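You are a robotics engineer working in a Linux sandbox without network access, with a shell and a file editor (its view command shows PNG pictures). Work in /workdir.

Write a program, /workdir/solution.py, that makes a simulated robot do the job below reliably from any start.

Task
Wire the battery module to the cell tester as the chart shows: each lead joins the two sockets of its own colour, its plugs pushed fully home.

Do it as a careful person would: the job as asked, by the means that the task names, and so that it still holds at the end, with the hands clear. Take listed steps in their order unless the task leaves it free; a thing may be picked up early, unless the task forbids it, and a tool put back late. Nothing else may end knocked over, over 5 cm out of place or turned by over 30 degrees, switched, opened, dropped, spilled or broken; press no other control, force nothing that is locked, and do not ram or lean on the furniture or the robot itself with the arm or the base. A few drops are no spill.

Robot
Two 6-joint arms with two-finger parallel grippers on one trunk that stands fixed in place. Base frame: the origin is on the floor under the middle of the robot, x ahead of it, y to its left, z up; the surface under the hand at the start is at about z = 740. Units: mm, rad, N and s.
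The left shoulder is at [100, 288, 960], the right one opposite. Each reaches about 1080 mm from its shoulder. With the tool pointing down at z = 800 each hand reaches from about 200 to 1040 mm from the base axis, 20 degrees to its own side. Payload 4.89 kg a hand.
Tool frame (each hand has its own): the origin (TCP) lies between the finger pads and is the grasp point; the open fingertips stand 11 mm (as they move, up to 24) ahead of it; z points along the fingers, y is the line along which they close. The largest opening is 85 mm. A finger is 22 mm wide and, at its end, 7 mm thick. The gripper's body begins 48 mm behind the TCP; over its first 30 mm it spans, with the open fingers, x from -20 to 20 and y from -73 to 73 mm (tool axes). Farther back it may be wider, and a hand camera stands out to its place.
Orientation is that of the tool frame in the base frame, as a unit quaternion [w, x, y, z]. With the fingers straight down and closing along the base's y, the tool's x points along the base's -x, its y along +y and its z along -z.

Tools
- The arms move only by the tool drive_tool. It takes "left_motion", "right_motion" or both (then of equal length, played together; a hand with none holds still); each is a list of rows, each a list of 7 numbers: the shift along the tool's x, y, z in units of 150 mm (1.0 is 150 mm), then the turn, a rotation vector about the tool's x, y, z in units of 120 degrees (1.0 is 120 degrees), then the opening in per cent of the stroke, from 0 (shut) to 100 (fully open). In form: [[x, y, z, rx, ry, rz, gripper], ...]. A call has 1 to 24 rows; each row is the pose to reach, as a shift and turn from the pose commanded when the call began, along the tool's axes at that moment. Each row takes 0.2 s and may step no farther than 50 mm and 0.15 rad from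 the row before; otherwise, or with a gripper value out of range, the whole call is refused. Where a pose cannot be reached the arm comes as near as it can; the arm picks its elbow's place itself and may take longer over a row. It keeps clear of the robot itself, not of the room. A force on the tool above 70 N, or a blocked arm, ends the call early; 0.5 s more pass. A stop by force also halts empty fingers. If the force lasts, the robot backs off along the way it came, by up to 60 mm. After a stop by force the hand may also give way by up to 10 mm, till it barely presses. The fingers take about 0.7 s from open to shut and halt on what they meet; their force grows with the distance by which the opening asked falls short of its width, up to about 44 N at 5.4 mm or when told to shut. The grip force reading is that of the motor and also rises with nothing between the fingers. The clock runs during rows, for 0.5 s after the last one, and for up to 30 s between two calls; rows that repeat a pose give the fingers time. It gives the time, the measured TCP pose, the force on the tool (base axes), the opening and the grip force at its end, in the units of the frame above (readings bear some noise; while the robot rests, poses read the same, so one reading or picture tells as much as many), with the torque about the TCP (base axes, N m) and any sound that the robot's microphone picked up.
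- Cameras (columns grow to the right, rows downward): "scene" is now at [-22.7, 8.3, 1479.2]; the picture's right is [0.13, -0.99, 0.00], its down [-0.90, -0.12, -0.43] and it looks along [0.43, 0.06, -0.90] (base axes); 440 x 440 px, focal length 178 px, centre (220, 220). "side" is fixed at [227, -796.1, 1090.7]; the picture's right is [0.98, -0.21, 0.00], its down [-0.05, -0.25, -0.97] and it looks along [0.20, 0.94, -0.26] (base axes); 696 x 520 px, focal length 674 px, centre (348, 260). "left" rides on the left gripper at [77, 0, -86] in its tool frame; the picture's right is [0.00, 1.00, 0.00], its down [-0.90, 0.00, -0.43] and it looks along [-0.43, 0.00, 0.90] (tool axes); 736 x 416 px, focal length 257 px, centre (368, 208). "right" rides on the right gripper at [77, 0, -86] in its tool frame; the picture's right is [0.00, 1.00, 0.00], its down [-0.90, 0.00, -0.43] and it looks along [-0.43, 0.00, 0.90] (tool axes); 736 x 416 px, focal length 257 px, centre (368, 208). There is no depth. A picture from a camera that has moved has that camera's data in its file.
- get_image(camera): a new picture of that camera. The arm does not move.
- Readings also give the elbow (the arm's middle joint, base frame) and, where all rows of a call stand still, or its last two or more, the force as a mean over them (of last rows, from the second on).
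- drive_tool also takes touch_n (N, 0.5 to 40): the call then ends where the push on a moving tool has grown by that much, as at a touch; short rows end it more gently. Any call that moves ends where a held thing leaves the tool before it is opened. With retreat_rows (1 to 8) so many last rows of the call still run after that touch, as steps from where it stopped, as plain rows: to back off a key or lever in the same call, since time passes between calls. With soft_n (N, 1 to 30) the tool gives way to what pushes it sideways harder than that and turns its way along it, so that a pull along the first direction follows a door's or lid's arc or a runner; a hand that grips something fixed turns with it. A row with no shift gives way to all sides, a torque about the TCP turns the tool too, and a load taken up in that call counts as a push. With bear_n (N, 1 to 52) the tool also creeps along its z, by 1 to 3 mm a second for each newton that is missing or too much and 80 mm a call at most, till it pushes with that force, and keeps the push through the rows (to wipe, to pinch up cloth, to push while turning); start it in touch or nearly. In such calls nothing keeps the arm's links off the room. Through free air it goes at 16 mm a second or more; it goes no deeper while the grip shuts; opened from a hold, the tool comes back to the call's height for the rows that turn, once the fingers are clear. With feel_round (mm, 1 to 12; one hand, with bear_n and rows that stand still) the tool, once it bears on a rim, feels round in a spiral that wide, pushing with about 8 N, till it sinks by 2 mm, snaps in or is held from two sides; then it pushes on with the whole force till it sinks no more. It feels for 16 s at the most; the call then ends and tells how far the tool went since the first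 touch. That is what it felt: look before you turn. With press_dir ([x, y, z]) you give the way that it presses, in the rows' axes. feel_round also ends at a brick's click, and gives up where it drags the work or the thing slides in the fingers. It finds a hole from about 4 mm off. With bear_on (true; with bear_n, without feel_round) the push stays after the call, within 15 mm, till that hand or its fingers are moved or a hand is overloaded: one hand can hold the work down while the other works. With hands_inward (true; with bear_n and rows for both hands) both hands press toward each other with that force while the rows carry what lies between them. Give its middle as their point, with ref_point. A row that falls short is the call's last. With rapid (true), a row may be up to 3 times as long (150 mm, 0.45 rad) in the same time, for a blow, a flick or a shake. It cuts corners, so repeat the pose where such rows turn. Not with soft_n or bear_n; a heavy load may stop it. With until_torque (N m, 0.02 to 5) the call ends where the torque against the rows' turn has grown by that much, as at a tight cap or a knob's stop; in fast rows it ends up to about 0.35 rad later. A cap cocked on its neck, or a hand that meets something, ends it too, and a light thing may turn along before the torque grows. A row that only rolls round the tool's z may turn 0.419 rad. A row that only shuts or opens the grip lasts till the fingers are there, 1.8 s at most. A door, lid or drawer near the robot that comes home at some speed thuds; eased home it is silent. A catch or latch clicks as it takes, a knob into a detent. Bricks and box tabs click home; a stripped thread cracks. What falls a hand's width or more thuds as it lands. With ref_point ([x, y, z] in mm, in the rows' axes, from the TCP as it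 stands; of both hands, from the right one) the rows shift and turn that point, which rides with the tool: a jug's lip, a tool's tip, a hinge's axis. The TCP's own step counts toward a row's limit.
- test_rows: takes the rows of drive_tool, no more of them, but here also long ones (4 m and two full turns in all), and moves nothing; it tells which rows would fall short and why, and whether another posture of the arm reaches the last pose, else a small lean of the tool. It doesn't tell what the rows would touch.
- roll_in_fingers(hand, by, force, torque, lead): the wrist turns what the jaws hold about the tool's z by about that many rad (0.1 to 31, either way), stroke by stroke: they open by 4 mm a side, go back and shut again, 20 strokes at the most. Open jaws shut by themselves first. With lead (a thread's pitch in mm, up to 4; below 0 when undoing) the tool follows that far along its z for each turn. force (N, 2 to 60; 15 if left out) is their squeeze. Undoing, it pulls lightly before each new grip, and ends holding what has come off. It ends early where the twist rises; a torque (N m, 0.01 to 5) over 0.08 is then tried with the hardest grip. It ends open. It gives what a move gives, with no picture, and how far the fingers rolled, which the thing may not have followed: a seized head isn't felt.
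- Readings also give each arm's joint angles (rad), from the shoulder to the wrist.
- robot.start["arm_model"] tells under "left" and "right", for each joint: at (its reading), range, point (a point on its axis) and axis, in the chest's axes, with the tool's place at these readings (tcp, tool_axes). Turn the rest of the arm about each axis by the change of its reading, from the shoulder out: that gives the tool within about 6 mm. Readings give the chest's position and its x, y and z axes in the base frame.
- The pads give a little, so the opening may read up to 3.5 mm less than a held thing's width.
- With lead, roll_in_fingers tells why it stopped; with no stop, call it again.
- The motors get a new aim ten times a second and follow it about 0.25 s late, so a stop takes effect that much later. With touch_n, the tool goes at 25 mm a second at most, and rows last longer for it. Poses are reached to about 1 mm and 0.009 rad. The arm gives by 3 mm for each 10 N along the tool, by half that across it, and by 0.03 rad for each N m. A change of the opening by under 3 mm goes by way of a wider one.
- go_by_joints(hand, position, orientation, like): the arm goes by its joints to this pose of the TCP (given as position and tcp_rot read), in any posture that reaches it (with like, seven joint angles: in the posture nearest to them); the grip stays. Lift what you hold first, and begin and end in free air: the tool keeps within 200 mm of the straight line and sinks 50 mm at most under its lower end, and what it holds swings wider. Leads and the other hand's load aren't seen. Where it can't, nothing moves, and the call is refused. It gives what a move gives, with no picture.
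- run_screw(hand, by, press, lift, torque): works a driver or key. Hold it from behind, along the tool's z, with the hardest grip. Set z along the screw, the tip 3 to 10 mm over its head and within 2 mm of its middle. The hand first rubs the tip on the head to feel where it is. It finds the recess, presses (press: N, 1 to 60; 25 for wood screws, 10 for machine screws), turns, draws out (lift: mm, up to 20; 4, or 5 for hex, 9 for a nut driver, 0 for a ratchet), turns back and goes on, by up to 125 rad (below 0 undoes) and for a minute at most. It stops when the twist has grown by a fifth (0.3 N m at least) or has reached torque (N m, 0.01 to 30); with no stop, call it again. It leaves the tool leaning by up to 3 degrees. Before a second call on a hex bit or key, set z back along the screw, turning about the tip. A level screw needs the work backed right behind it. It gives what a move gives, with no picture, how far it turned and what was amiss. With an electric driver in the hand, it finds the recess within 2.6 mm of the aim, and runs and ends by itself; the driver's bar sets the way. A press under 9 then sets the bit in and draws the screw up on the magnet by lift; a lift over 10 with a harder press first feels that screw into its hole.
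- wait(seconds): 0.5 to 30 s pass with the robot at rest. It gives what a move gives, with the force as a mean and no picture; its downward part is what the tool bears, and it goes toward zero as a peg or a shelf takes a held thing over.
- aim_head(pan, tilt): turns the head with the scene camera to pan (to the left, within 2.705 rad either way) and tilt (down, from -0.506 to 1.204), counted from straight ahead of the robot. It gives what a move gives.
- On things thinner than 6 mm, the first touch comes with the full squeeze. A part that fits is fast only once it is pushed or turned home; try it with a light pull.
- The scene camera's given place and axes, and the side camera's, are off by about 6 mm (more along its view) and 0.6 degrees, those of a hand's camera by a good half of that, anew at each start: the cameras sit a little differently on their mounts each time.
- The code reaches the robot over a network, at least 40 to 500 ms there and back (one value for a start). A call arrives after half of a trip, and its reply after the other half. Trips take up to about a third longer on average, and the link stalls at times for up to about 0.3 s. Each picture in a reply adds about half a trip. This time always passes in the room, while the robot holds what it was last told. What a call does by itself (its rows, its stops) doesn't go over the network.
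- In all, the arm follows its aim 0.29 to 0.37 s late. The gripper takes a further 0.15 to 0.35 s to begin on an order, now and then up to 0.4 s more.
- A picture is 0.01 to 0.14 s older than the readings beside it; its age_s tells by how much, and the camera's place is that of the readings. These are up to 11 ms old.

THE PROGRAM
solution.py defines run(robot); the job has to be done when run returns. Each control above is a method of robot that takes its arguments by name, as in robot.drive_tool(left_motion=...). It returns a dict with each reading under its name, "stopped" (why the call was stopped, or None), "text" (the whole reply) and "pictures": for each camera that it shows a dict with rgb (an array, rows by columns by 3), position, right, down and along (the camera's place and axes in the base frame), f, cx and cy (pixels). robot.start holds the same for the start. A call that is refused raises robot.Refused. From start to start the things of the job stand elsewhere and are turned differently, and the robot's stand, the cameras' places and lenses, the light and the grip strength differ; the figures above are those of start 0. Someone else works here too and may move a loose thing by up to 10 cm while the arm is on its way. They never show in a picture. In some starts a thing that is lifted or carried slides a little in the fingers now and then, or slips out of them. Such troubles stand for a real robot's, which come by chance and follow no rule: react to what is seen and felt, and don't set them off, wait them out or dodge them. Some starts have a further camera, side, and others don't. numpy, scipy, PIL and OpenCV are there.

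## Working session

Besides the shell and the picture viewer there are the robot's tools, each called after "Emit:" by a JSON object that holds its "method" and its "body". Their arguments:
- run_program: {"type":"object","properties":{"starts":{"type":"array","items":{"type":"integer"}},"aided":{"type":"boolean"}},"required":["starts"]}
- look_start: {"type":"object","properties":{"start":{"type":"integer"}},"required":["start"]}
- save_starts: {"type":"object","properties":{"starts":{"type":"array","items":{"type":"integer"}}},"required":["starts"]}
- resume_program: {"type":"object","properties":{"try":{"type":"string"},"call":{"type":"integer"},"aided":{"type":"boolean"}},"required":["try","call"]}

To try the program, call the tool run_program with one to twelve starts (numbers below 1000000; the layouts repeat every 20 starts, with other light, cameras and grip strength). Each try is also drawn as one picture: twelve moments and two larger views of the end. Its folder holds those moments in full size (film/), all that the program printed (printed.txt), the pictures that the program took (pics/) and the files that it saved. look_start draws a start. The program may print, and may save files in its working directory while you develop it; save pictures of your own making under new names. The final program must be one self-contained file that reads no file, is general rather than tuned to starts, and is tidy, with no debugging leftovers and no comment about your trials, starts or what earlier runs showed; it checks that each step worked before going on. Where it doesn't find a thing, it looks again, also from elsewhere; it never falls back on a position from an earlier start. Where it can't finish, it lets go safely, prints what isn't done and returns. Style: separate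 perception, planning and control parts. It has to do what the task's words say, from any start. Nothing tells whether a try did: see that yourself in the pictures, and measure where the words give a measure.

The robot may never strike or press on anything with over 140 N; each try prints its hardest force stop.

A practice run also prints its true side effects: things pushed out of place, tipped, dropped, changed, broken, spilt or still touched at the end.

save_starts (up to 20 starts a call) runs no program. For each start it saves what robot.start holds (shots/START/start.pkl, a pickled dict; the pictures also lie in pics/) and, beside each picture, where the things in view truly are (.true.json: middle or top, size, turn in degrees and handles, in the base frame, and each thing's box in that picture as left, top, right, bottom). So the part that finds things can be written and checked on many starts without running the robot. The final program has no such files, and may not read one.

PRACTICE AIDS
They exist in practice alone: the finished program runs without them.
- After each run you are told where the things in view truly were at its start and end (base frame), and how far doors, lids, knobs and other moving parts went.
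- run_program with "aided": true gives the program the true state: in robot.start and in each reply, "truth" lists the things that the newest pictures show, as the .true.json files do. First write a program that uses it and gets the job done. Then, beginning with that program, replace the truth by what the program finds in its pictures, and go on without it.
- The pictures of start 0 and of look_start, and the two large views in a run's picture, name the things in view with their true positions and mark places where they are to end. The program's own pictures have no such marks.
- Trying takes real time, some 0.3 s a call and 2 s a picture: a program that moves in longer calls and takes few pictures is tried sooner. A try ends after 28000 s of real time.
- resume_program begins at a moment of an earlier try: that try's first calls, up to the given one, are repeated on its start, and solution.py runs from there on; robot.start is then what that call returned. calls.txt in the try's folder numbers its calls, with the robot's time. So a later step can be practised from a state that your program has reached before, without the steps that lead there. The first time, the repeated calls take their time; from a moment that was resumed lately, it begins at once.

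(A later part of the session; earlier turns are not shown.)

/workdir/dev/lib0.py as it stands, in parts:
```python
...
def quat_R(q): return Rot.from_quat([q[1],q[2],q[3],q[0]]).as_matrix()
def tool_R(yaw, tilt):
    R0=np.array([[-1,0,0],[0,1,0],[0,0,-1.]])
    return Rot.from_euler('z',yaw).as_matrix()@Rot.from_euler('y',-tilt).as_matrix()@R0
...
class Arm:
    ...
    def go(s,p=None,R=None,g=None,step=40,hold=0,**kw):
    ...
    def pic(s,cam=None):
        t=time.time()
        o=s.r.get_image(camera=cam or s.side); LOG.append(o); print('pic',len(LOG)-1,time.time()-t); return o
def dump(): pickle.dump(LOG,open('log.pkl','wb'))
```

View /workdir/runs/002_start0/film.png

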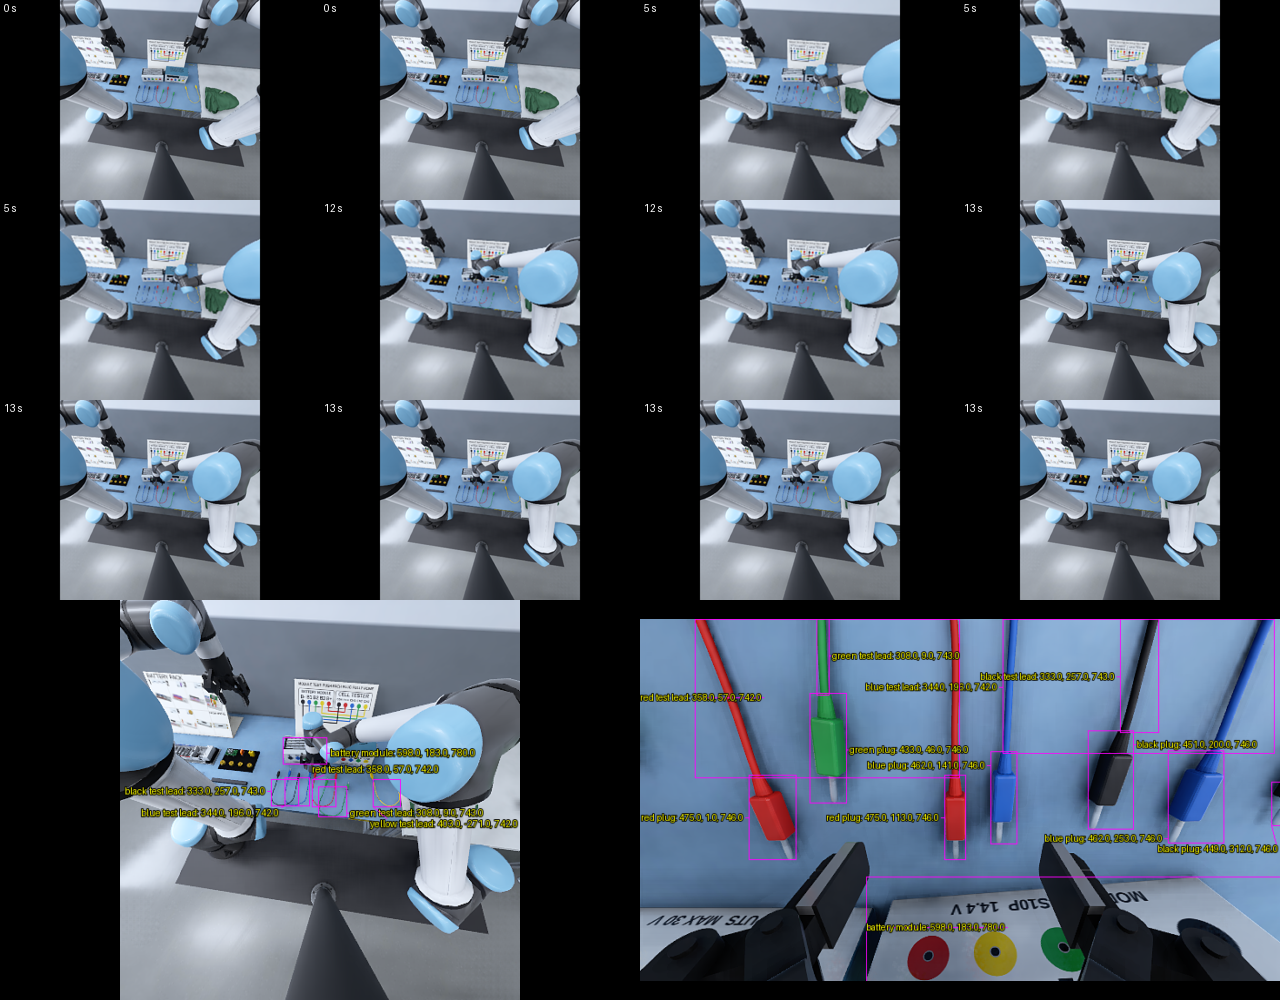

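```bash
cd /workdir; cat > dev/m.py <<'E'
import sys,cv2,numpy as np
out=sys.argv[1]; cols=int(sys.argv[2]); sc=float(sys.argv[3]); fs=sys.argv[4:]
ims=[]
for f in fs:
    im=cv2.imread(f)
    if im.shape[:2]==(416,736): im=im[::-1,::-1].copy()
    im=cv2.resize(im,None,fx=sc,fy=sc,interpolation=cv2.INTER_CUBIC if sc>1 else cv2.INTER_AREA)
    cv2.putText(im,f.split('/')[-1],(5,18),0,.55,(255,0,255),2)
    ims.append(im)
H=max(i.shape[0] for i in ims); W=max(i.shape[1] for i in ims)
ims=[np.pad(i,((0,H-i.shape[0]),(0,W-i.shape[1]),(0,0))) for i in ims]
while len(ims)%cols: ims.append(0*ims[0])
cv2.imwrite(out,np.vstack([np.hstack(ims[r:r+cols]) for r in range(0,len(ims),cols)]))
E
python3 dev/m.py dev/a.png 2 1 runs/002_start0/pics/0{02,04,07,09,11,13,16,18}_right.png
```

```text
(no output)
```

View /workdir/dev/a.png

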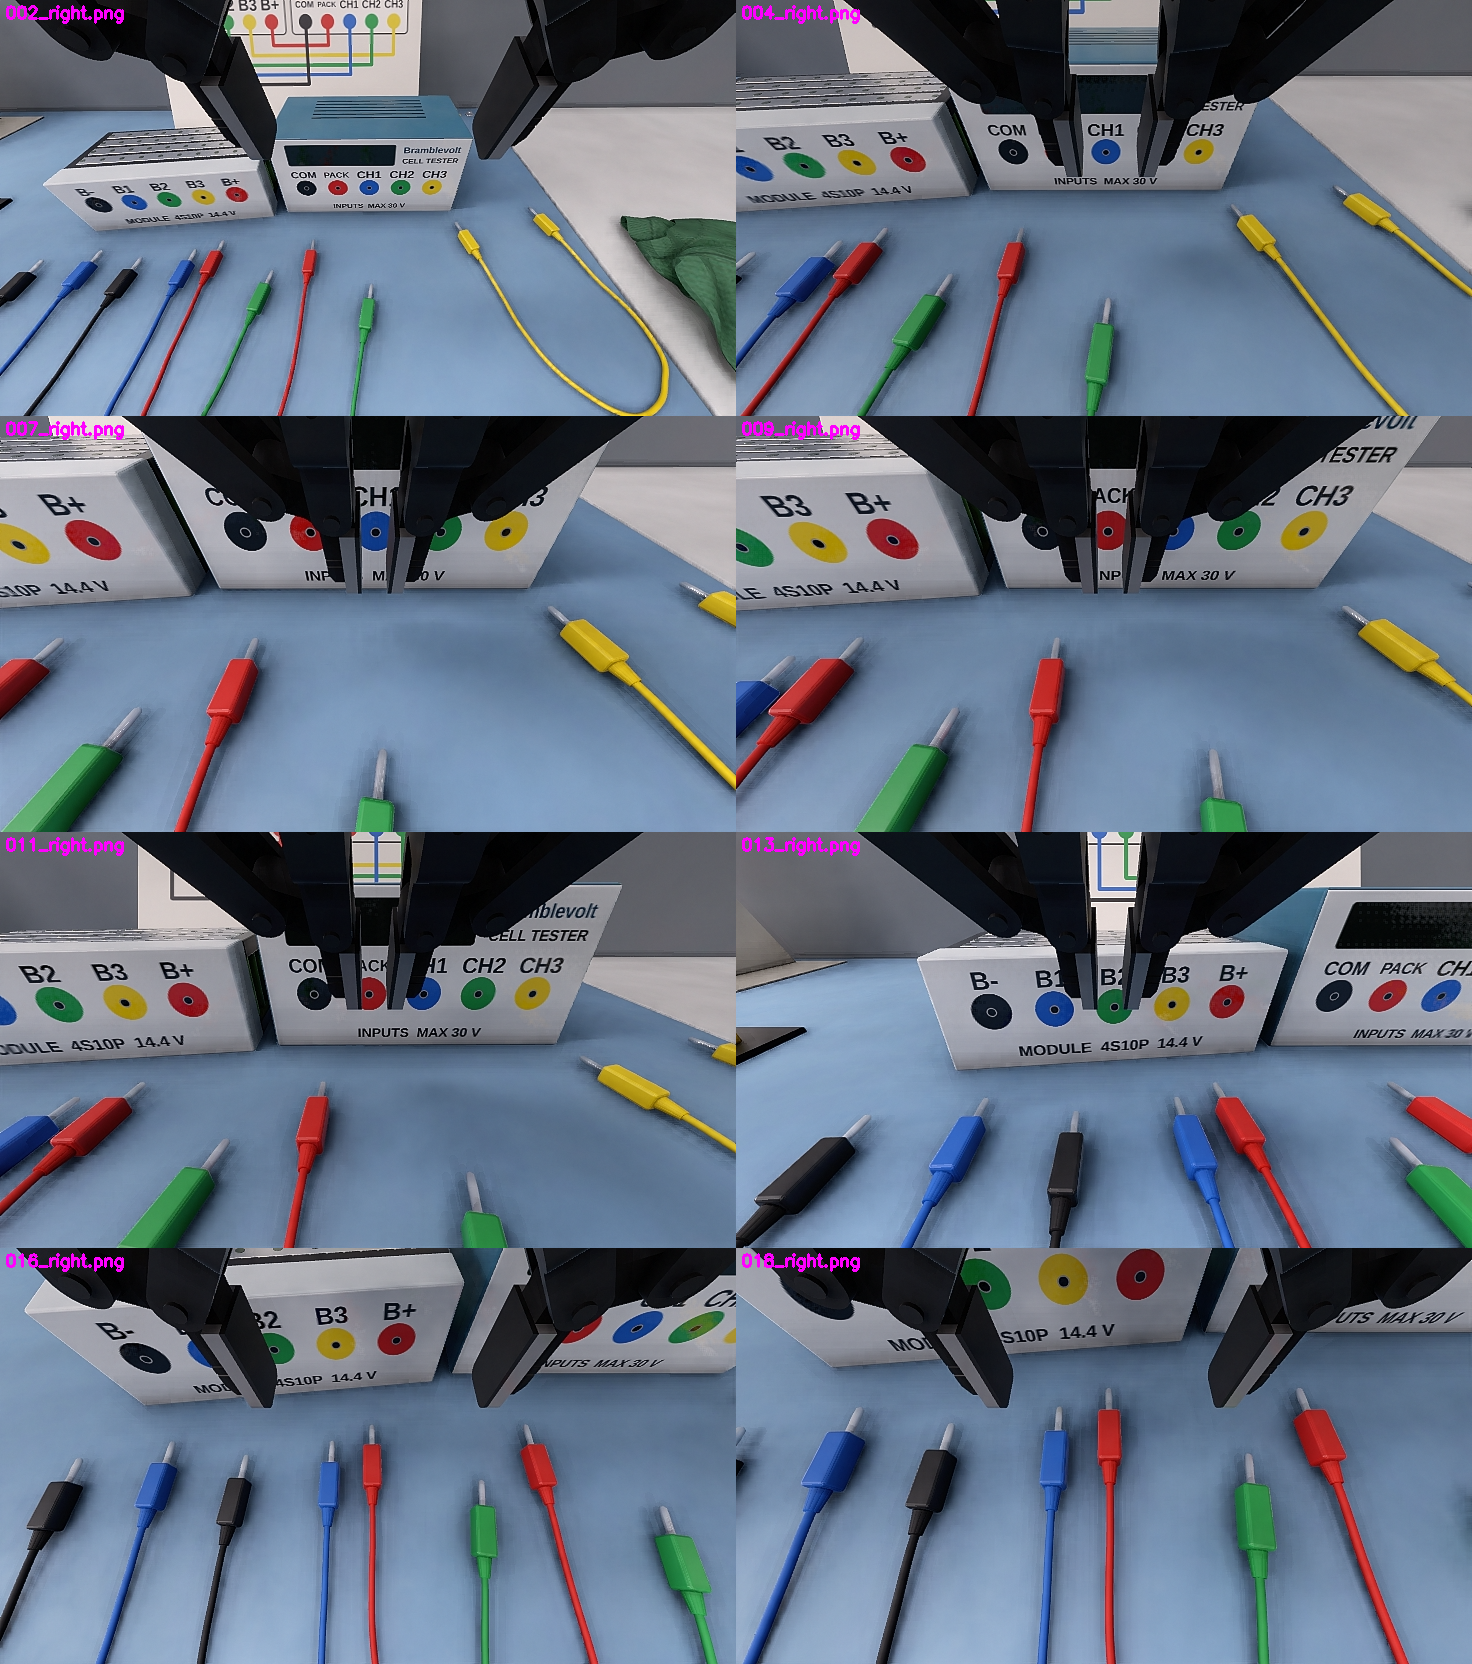

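```bash
cd /workdir; cat > dev/z.py <<'E'
import cv2,numpy as np
def crop(f,x,y,w,h,s):
    im=cv2.imread(f)[::-1,::-1]
    return cv2.resize(im[y:y+h,x:x+w].copy(),None,fx=s,fy=s,interpolation=cv2.INTER_CUBIC)
d='runs/002_start0/pics/'
a=crop(d+'009_right.png',40,70,160,100,5); b=crop(d+'013_right.png',220,130,160,100,5)
c=crop(d+'018_right.png',290,130,160,150,5); e=crop(d+'009_right.png',100,210,240,150,5)[:,:800]
e=crop(d+'009_right.png',570,170,160,150,5)
cv2.imwrite('dev/a.png',np.vstack([np.hstack([a,b]),np.hstack([c,e])]))
E
python3 dev/z.py; python3 - <<'E'
import pickle,numpy as np
L=pickle.load(open('/workdir/runs/002_start0/log.pkl','rb'))
for o in L:
    for c,p in o['pictures'].items(): print(c,{a:b for a,b in p.items() if a!='rgb'})
E
```

```text
right {'position': array([ 296.9,  -69.4, 1004.9]), 'right': array([0.0032, 1.    , 0.0027]), 'down': array([ 0.6994, -0.0042,  0.7147]), 'along': array([ 7.148e-01, -5.000e-04, -6.994e-01]), 'f': 257.0, 'cx': 368.0, 'cy': 208.0, 'age_s': 0.037}
right {'position': array([356.8, -70.2, 914.4]), 'right': array([-4.5e-03,  1.0e+00,  2.0e-04]), 'down': array([0.6993, 0.003 , 0.7149]), 'along': array([ 0.7148,  0.0033, -0.6993]), 'f': 257.0, 'cx': 368.0, 'cy': 208.0, 'age_s': 0.044}
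right {'position': array([396.8, -67.4, 863.5]), 'right': array([-4.5e-03,  1.0e+00, -4.0e-04]), 'down': array([0.6996, 0.0033, 0.7145]), 'along': array([ 0.7145,  0.003 , -0.6996]), 'f': 257.0, 'cx': 368.0, 'cy': 208.0, 'age_s': 0.041}
right {'position': array([397.2, -29. , 862.8]), 'right': array([-0.003 ,  1.    , -0.0029]), 'down': array([0.7001, 0.0042, 0.714 ]), 'along': array([ 7.140e-01,  1.000e-04, -7.001e-01]), 'f': 257.0, 'cx': 368.0, 'cy': 208.0, 'age_s': 0.029}
right {'position': array([367.1, -29.4, 854.2]), 'right': array([ 0.0041,  1.    , -0.0028]), 'down': array([4.915e-01, 4.000e-04, 8.709e-01]), 'along': array([ 0.8709, -0.0049, -0.4915]), 'f': 257.0, 'cx': 368.0, 'cy': 208.0, 'age_s': 0.037}
right {'position': array([365.6, 180.7, 857.2]), 'right': array([ 9.0e-04,  1.0e+00, -2.1e-03]), 'down': array([0.4935, 0.0014, 0.8698]), 'along': array([ 0.8698, -0.0018, -0.4935]), 'f': 257.0, 'cx': 368.0, 'cy': 208.0, 'age_s': 0.033}
right {'position': array([398.4, 112.6, 916.1]), 'right': array([-6.0e-04,  1.0e+00, -2.6e-03]), 'down': array([0.9013, 0.0017, 0.4331]), 'along': array([ 0.4331, -0.002 , -0.9013]), 'f': 257.0, 'cx': 368.0, 'cy': 208.0, 'age_s': 0.03}
right {'position': array([398.6, 112.8, 876.1]), 'right': array([-4.0e-04,  1.0e+00, -3.8e-03]), 'down': array([0.9017, 0.0021, 0.4324]), 'along': array([ 0.4324, -0.0033, -0.9017]), 'f': 257.0, 'cx': 368.0, 'cy': 208.0, 'age_s': 0.042}
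side {'position': array([ 227. , -796.1, 1090.7]), 'right': array([ 0.9781, -0.2081,  0.    ]), 'down': array([-0.0542, -0.2546, -0.9655]), 'along': array([ 0.2009,  0.9444, -0.2603]), 'f': 673.8, 'cx': 348.0, 'cy': 260.0, 'age_s': 0.067}
scene {'position': array([ -22.6,    8.3, 1479.2]), 'right': array([ 0.1293, -0.9916,  0.    ]), 'down': array([-0.8952, -0.1168, -0.4301]), 'along': array([ 0.4264,  0.0556, -0.9028]), 'f': 177.7, 'cx': 220.0, 'cy': 220.0, 'age_s': 0.047}
```

View /workdir/dev/a.png

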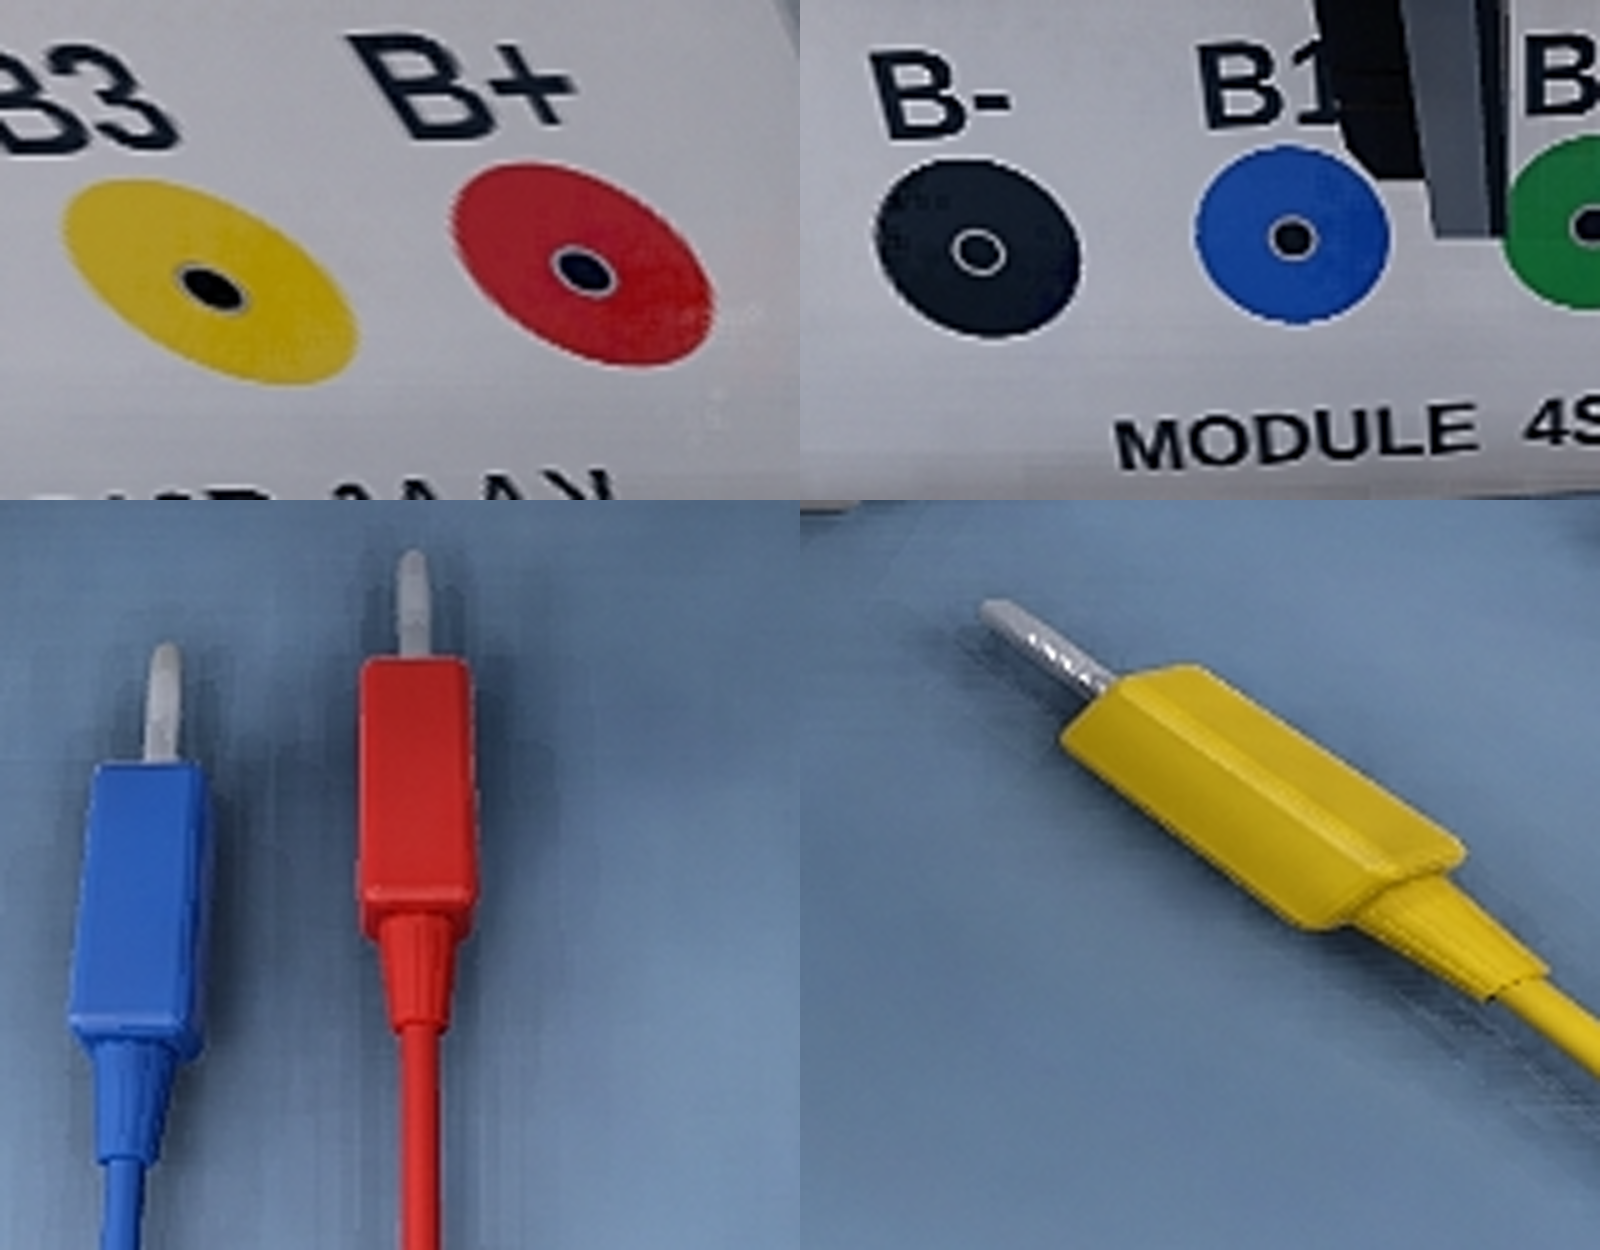

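```bash
cd /workdir; cat > dev/cols.py <<'E'
import pickle, json, numpy as np, cv2
def proj(p,X):
    d=np.asarray(X)-p['position']; z=d@p['along']; return np.array([p['cx']+p['f']*(d@p['right'])/z, p['cy']+p['f']*(d@p['down'])/z])
ims=[]
for i in range(20):
    s=pickle.load(open(f'shots/{i}/start.pkl','rb'))
    for c in ('left','right'):
        p=s['pictures'][c]; im=p['rgb']
        ims.append(cv2.resize(im[::-1,::-1][150:],None,fx=.5,fy=.5,interpolation=cv2.INTER_AREA))
cv2.imwrite('dev/a.png',np.vstack([np.hstack(ims[r:r+4]) for r in range(0,40,4)])[...,::-1])
E
python3 dev/cols.py
cat > dev/ba0.py <<'E'
import pickle,numpy as np,cv2
from scipy.ndimage import map_coordinates
from scipy.optimize import least_squares
from scipy.spatial.transform import Rotation as Rot
L=pickle.load(open('runs/002_start0/log.pkl','rb'))
P=[o['pictures']['right'] for o in L if 'right' in o['pictures']]
def proj(p,X,cal=np.zeros(8)):
    R=np.array([p['right'],p['down'],p['along']]).T
    d=(np.asarray(X)-p['position'])@R
    d=(d-cal[:3])@Rot.from_rotvec(cal[3:6]).as_matrix()
    n=d[...,:2]/d[...,2:]
    n=n*(1+cal[7]*(n**2).sum(-1,keepdims=True))
    return n*p['f']*(1+cal[6])+[p['cx']-.5,p['cy']-.5]
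def socks(d):
    t=np.array([-np.sin(d[3]),np.cos(d[3]),0]); return d[:3]+np.outer(np.arange(2,-3,-1)*d[4],t),t
def meas(p,c,t,cal,rng=5):
    a=np.linspace(0,2*np.pi,72,endpoint=False); r=np.arange(12-rng,12+rng,.1)
    dirs=np.outer(np.cos(a),t)+np.outer(np.sin(a),[0,0,1])
    X=c+dirs[:,None]*r[None,:,None]; uv=proj(p,X,cal)
    if uv.min()<0 or uv[...,0].max()>735 or uv[...,1].max()>415: return None
    im=p['rgb'].astype(float).min(2)
    v=map_coordinates(cv2.GaussianBlur(im,(0,0),.7),[uv[...,1],uv[...,0]],order=3)
    g=np.gradient(v,axis=1); k=g.argmax(1); e=r[k]; pts=np.c_[np.cos(a),np.sin(a)]*e[:,None]
    f=least_squares(lambda x:np.hypot(*(pts-x[:2]).T)-x[2],[0,0,12],loss='cauchy',f_scale=.2)
    inl=(abs(f.fun)<.35).mean()
    if inl<.75: return None
    return proj(p,c+f.x[0]*t+[0,0,f.x[1]],cal),f.x[2]
x=np.r_[558,-68,780,0,40, 538,177,780,np.radians(6),40,np.zeros(8)]
for it in range(4):
    O=[]
    for i,p in enumerate(P):
        for k in range(2):
            S,t=socks(x[5*k:5*k+5])
            for j,c in enumerate(S):
                m=meas(p,c,t,x[10:],6 if it==0 else 2)
                if m: O.append((i,k,j,*m))
    def res(x): return np.r_[np.concatenate([proj(P[i],socks(x[5*k:5*k+5])[0][j],x[10:])-uv for i,k,j,uv,r in O]),x[10:13]/3*.1,x[13:16]/.005*.1,x[16:]/1e-5]
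    f=least_squares(res,x,loss='soft_l1',f_scale=.3,x_scale='jac'); x=f.x
    print(len(O),np.round(x,4),np.std(f.fun),np.mean([o[4] for o in O]))
for o,r in zip(O,f.fun[:2*len(O)].reshape(-1,2)): print(o[:3],np.round(r,2),round(o[4],2))
E
python3 dev/ba0.py
```

```text
6 [ 5.580000e+02 -6.376120e+01  7.848999e+02  2.674800e+00  2.702450e+01
  5.340530e+02  1.727542e+02  7.849746e+02  1.025000e-01  4.009440e+01
 -1.385000e-01 -2.092000e-01  7.966500e+00  1.010000e-02 -1.500000e-03
  4.700000e-03  0.000000e+00 -0.000000e+00] 0.08697828402400301 13.007437682760665
21 [ 5.580000e+02 -6.605510e+01  7.785678e+02  6.759000e-01  2.769360e+01
  5.370846e+02  1.717532e+02  7.839834e+02  1.049000e-01  4.006390e+01
 -9.626000e-01 -5.017000e-01  1.141690e+01  4.500000e-03 -1.800000e-03
  4.000000e-03 -0.000000e+00 -0.000000e+00] 0.2037567173070189 12.446424167862718
23 [ 5.580000e+02 -7.524880e+01  8.074265e+02  2.725700e+01 -8.349800e+00
  5.374815e+02  1.697590e+02  7.834641e+02  1.040000e-01  4.008570e+01
 -2.860200e+00 -8.639000e-01  1.201250e+01  4.100000e-03 -2.200000e-03
  4.600000e-03 -0.000000e+00 -0.000000e+00] 0.2050708138314059 12.468931780035586
22 [ 5.58000000e+02  9.02568050e+03  8.38911470e+03 -1.44548194e+04
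  4.76374368e+04  5.37540800e+02  1.70855100e+02  7.83610500e+02
  1.04000000e-01  4.00878000e+01 -1.84500000e+00 -6.96600000e-01
  1.19743000e+01  4.10000000e-03 -1.90000000e-03  4.50000000e-03
 -0.00000000e+00 -0.00000000e+00] 0.20146197139838193 12.47501154122594
(0, 1, 0) [0.24 0.03] 12.4
(0, 1, 1) [0.29 0.08] 12.42
(0, 1, 2) [0.2  0.03] 12.44
(0, 1, 3) [0.11 0.06] 12.36
(0, 1, 4) [0.07 0.03] 12.4
(1, 1, 2) [-0.51 -0.04] 12.45
(1, 1, 3) [-0.5  -0.02] 12.42
(1, 1, 4) [-0.58 -0.03] 12.48
(2, 1, 4) [ 0.1  -0.11] 12.51
(3, 1, 3) [0.3 0.3] 12.48
(3, 1, 4) [0.01 0.26] 12.51
(4, 1, 2) [ 0.02 -0.09] 12.48
(4, 1, 3) [-0.09 -0.06] 12.44
(4, 1, 4) [-0.23 -0.03] 12.49
(5, 1, 0) [-0.09 -0.05] 12.5
(5, 1, 1) [-0.03 -0.03] 12.52
(5, 1, 3) [-0.24  0.02] 12.49
(5, 1, 4) [-0.32  0.01] 12.5
(6, 1, 0) [-0.11  0.04] 12.54
(6, 1, 3) [ 0.26 -0.07] 12.52
(6, 1, 4) [ 0.38 -0.12] 12.56
(7, 1, 3) [ 0.33 -0.02] 12.54
```

View /workdir/dev/a.png

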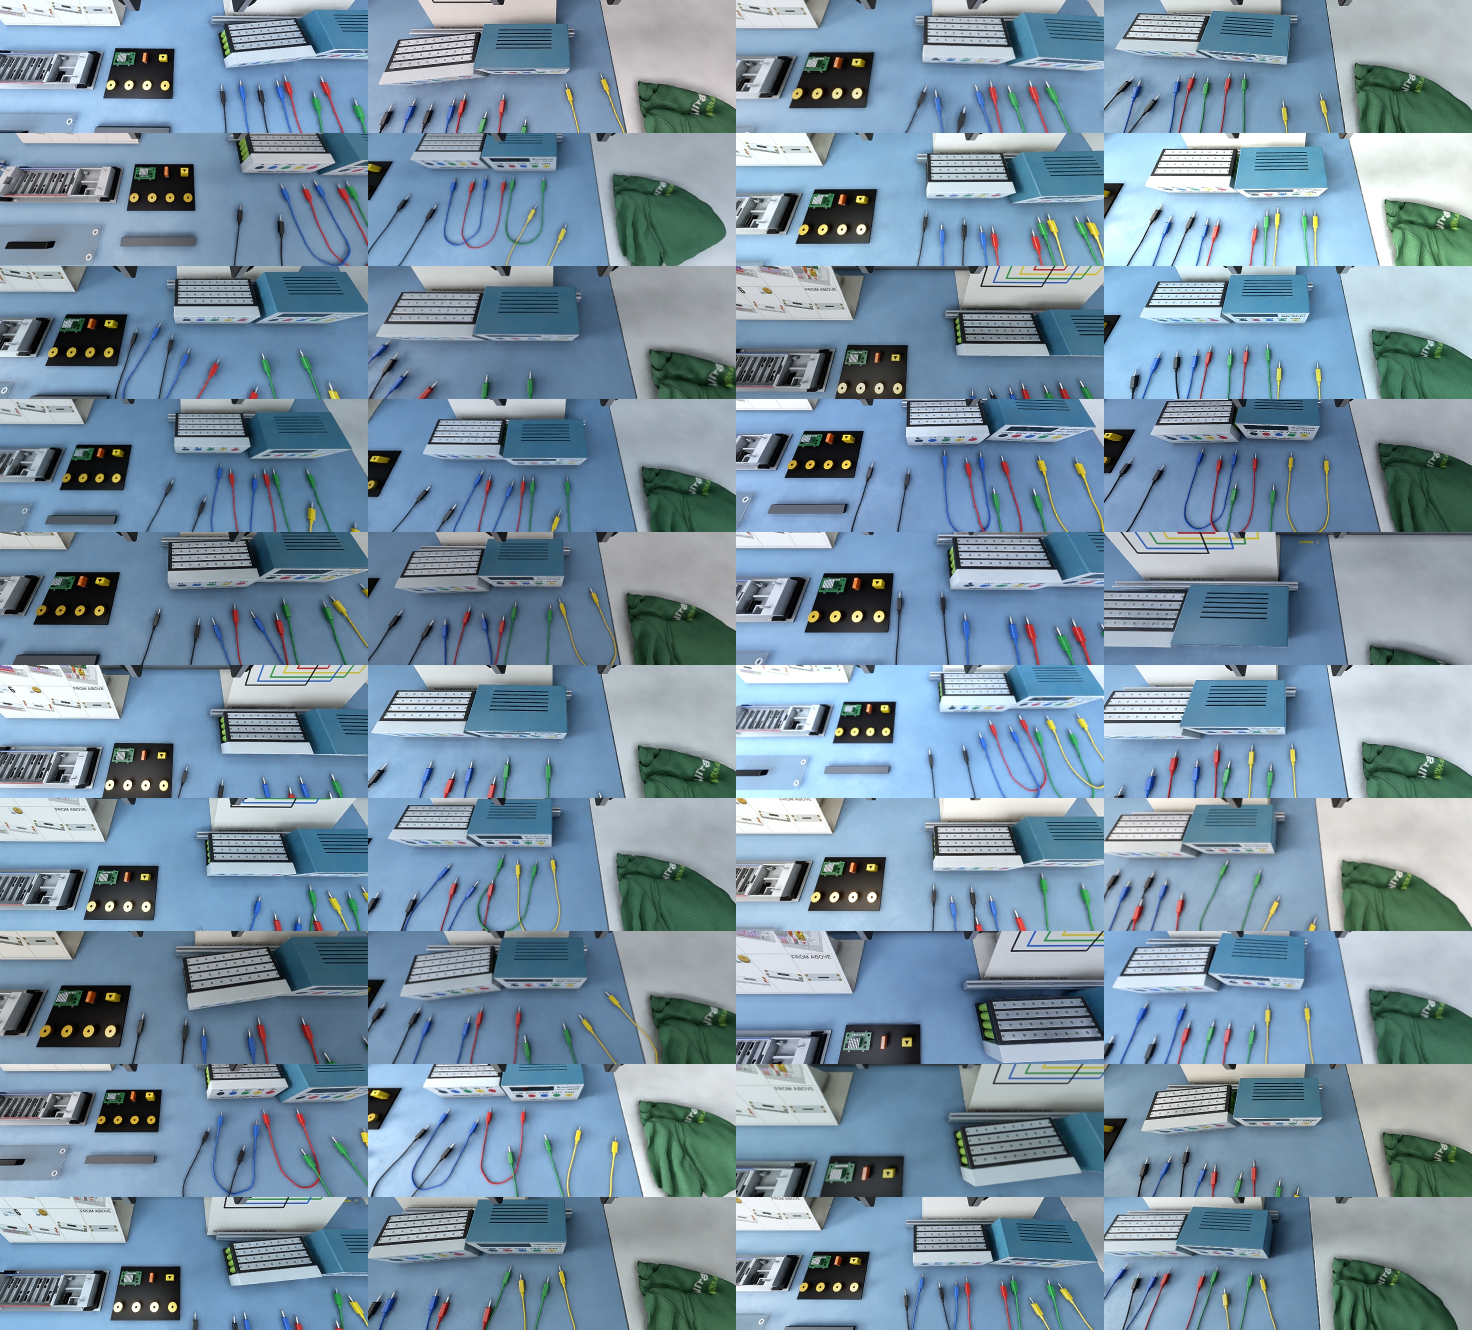

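```bash
cd /workdir; sed -i 's/^def tool_R(yaw, tilt):/def tool_R(yaw, tilt, roll=0):/; s/return Rot.from_euler(.z.,yaw).as_matrix()@Rot/return Rot.from_euler("z",yaw).as_matrix()@Rot.from_euler("x",roll).as_matrix()@Rot/' dev/lib0.py
sed -i "s/o=s.r.get_image(camera=cam or s.side); LOG.append(o); print('pic',len(LOG)-1,time.time()-t); return o/o=s.r.get_image(camera=cam or s.side); o['reading']={k:v for k,v in s.last.items() if k not in ('pictures','truth')}; LOG.append(o); return o/" dev/lib0.py
cat dev/lib0.py > solution.py; cat >> solution.py <<'E'
def run(robot):
    d=np.radians
    L=Arm(robot,'left'); R=Arm(robot,'right')
    T={t['name']:t for t in robot.start['truth']}
    if 'cell tester' in T: C=np.array(T['cell tester']['centre'])+[-60,125,0]
    else: C=np.array(T['battery module']['centre'])+[-60,-125,0]
    C[2]=784
    L.go([450,450,1050],tool_R(0,0)); R.go([450,-450,1050],tool_R(0,0))
    for A,s in ((L,1),(R,-1)):
        A.go([400,s*60,980],tool_R(0,d(15))); A.pic()
        D=C+[0,s*125,0]
        for off,yaw,tilt,roll in (((-120,0,150),0,15,0),((-70,0,70),0,20,0),((-90,40,90),-30,20,0),((-90,-40,90),30,20,0),((-90,0,70),0,40,20),((-90,0,70),0,40,-20),((-60,0,50),0,20,0),((-90,0,110),0,0,0)):
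            A.go(D+off,tool_R(d(yaw),d(tilt),d(roll))); A.pic()
        A.go([C[0]-130,D[1],880],tool_R(0,0)); A.pic()
        A.go(g=0,hold=4); A.pic()
        for y in (-80,80):
            A.go([C[0]-30,D[1]+y,900],tool_R(0,d(20)))
            A.go([C[0]-30,D[1]+y,780])
            A.go([C[0]-30,D[1]+y,755],touch_n=2,step=2)
            A.pic()
            A.go([C[0]-30,D[1]+y,900],tool_R(0,d(20)))
        A.go([450,s*450,1050],tool_R(0,0),g=100)
    dump()
E
```

```text
(no output)
```

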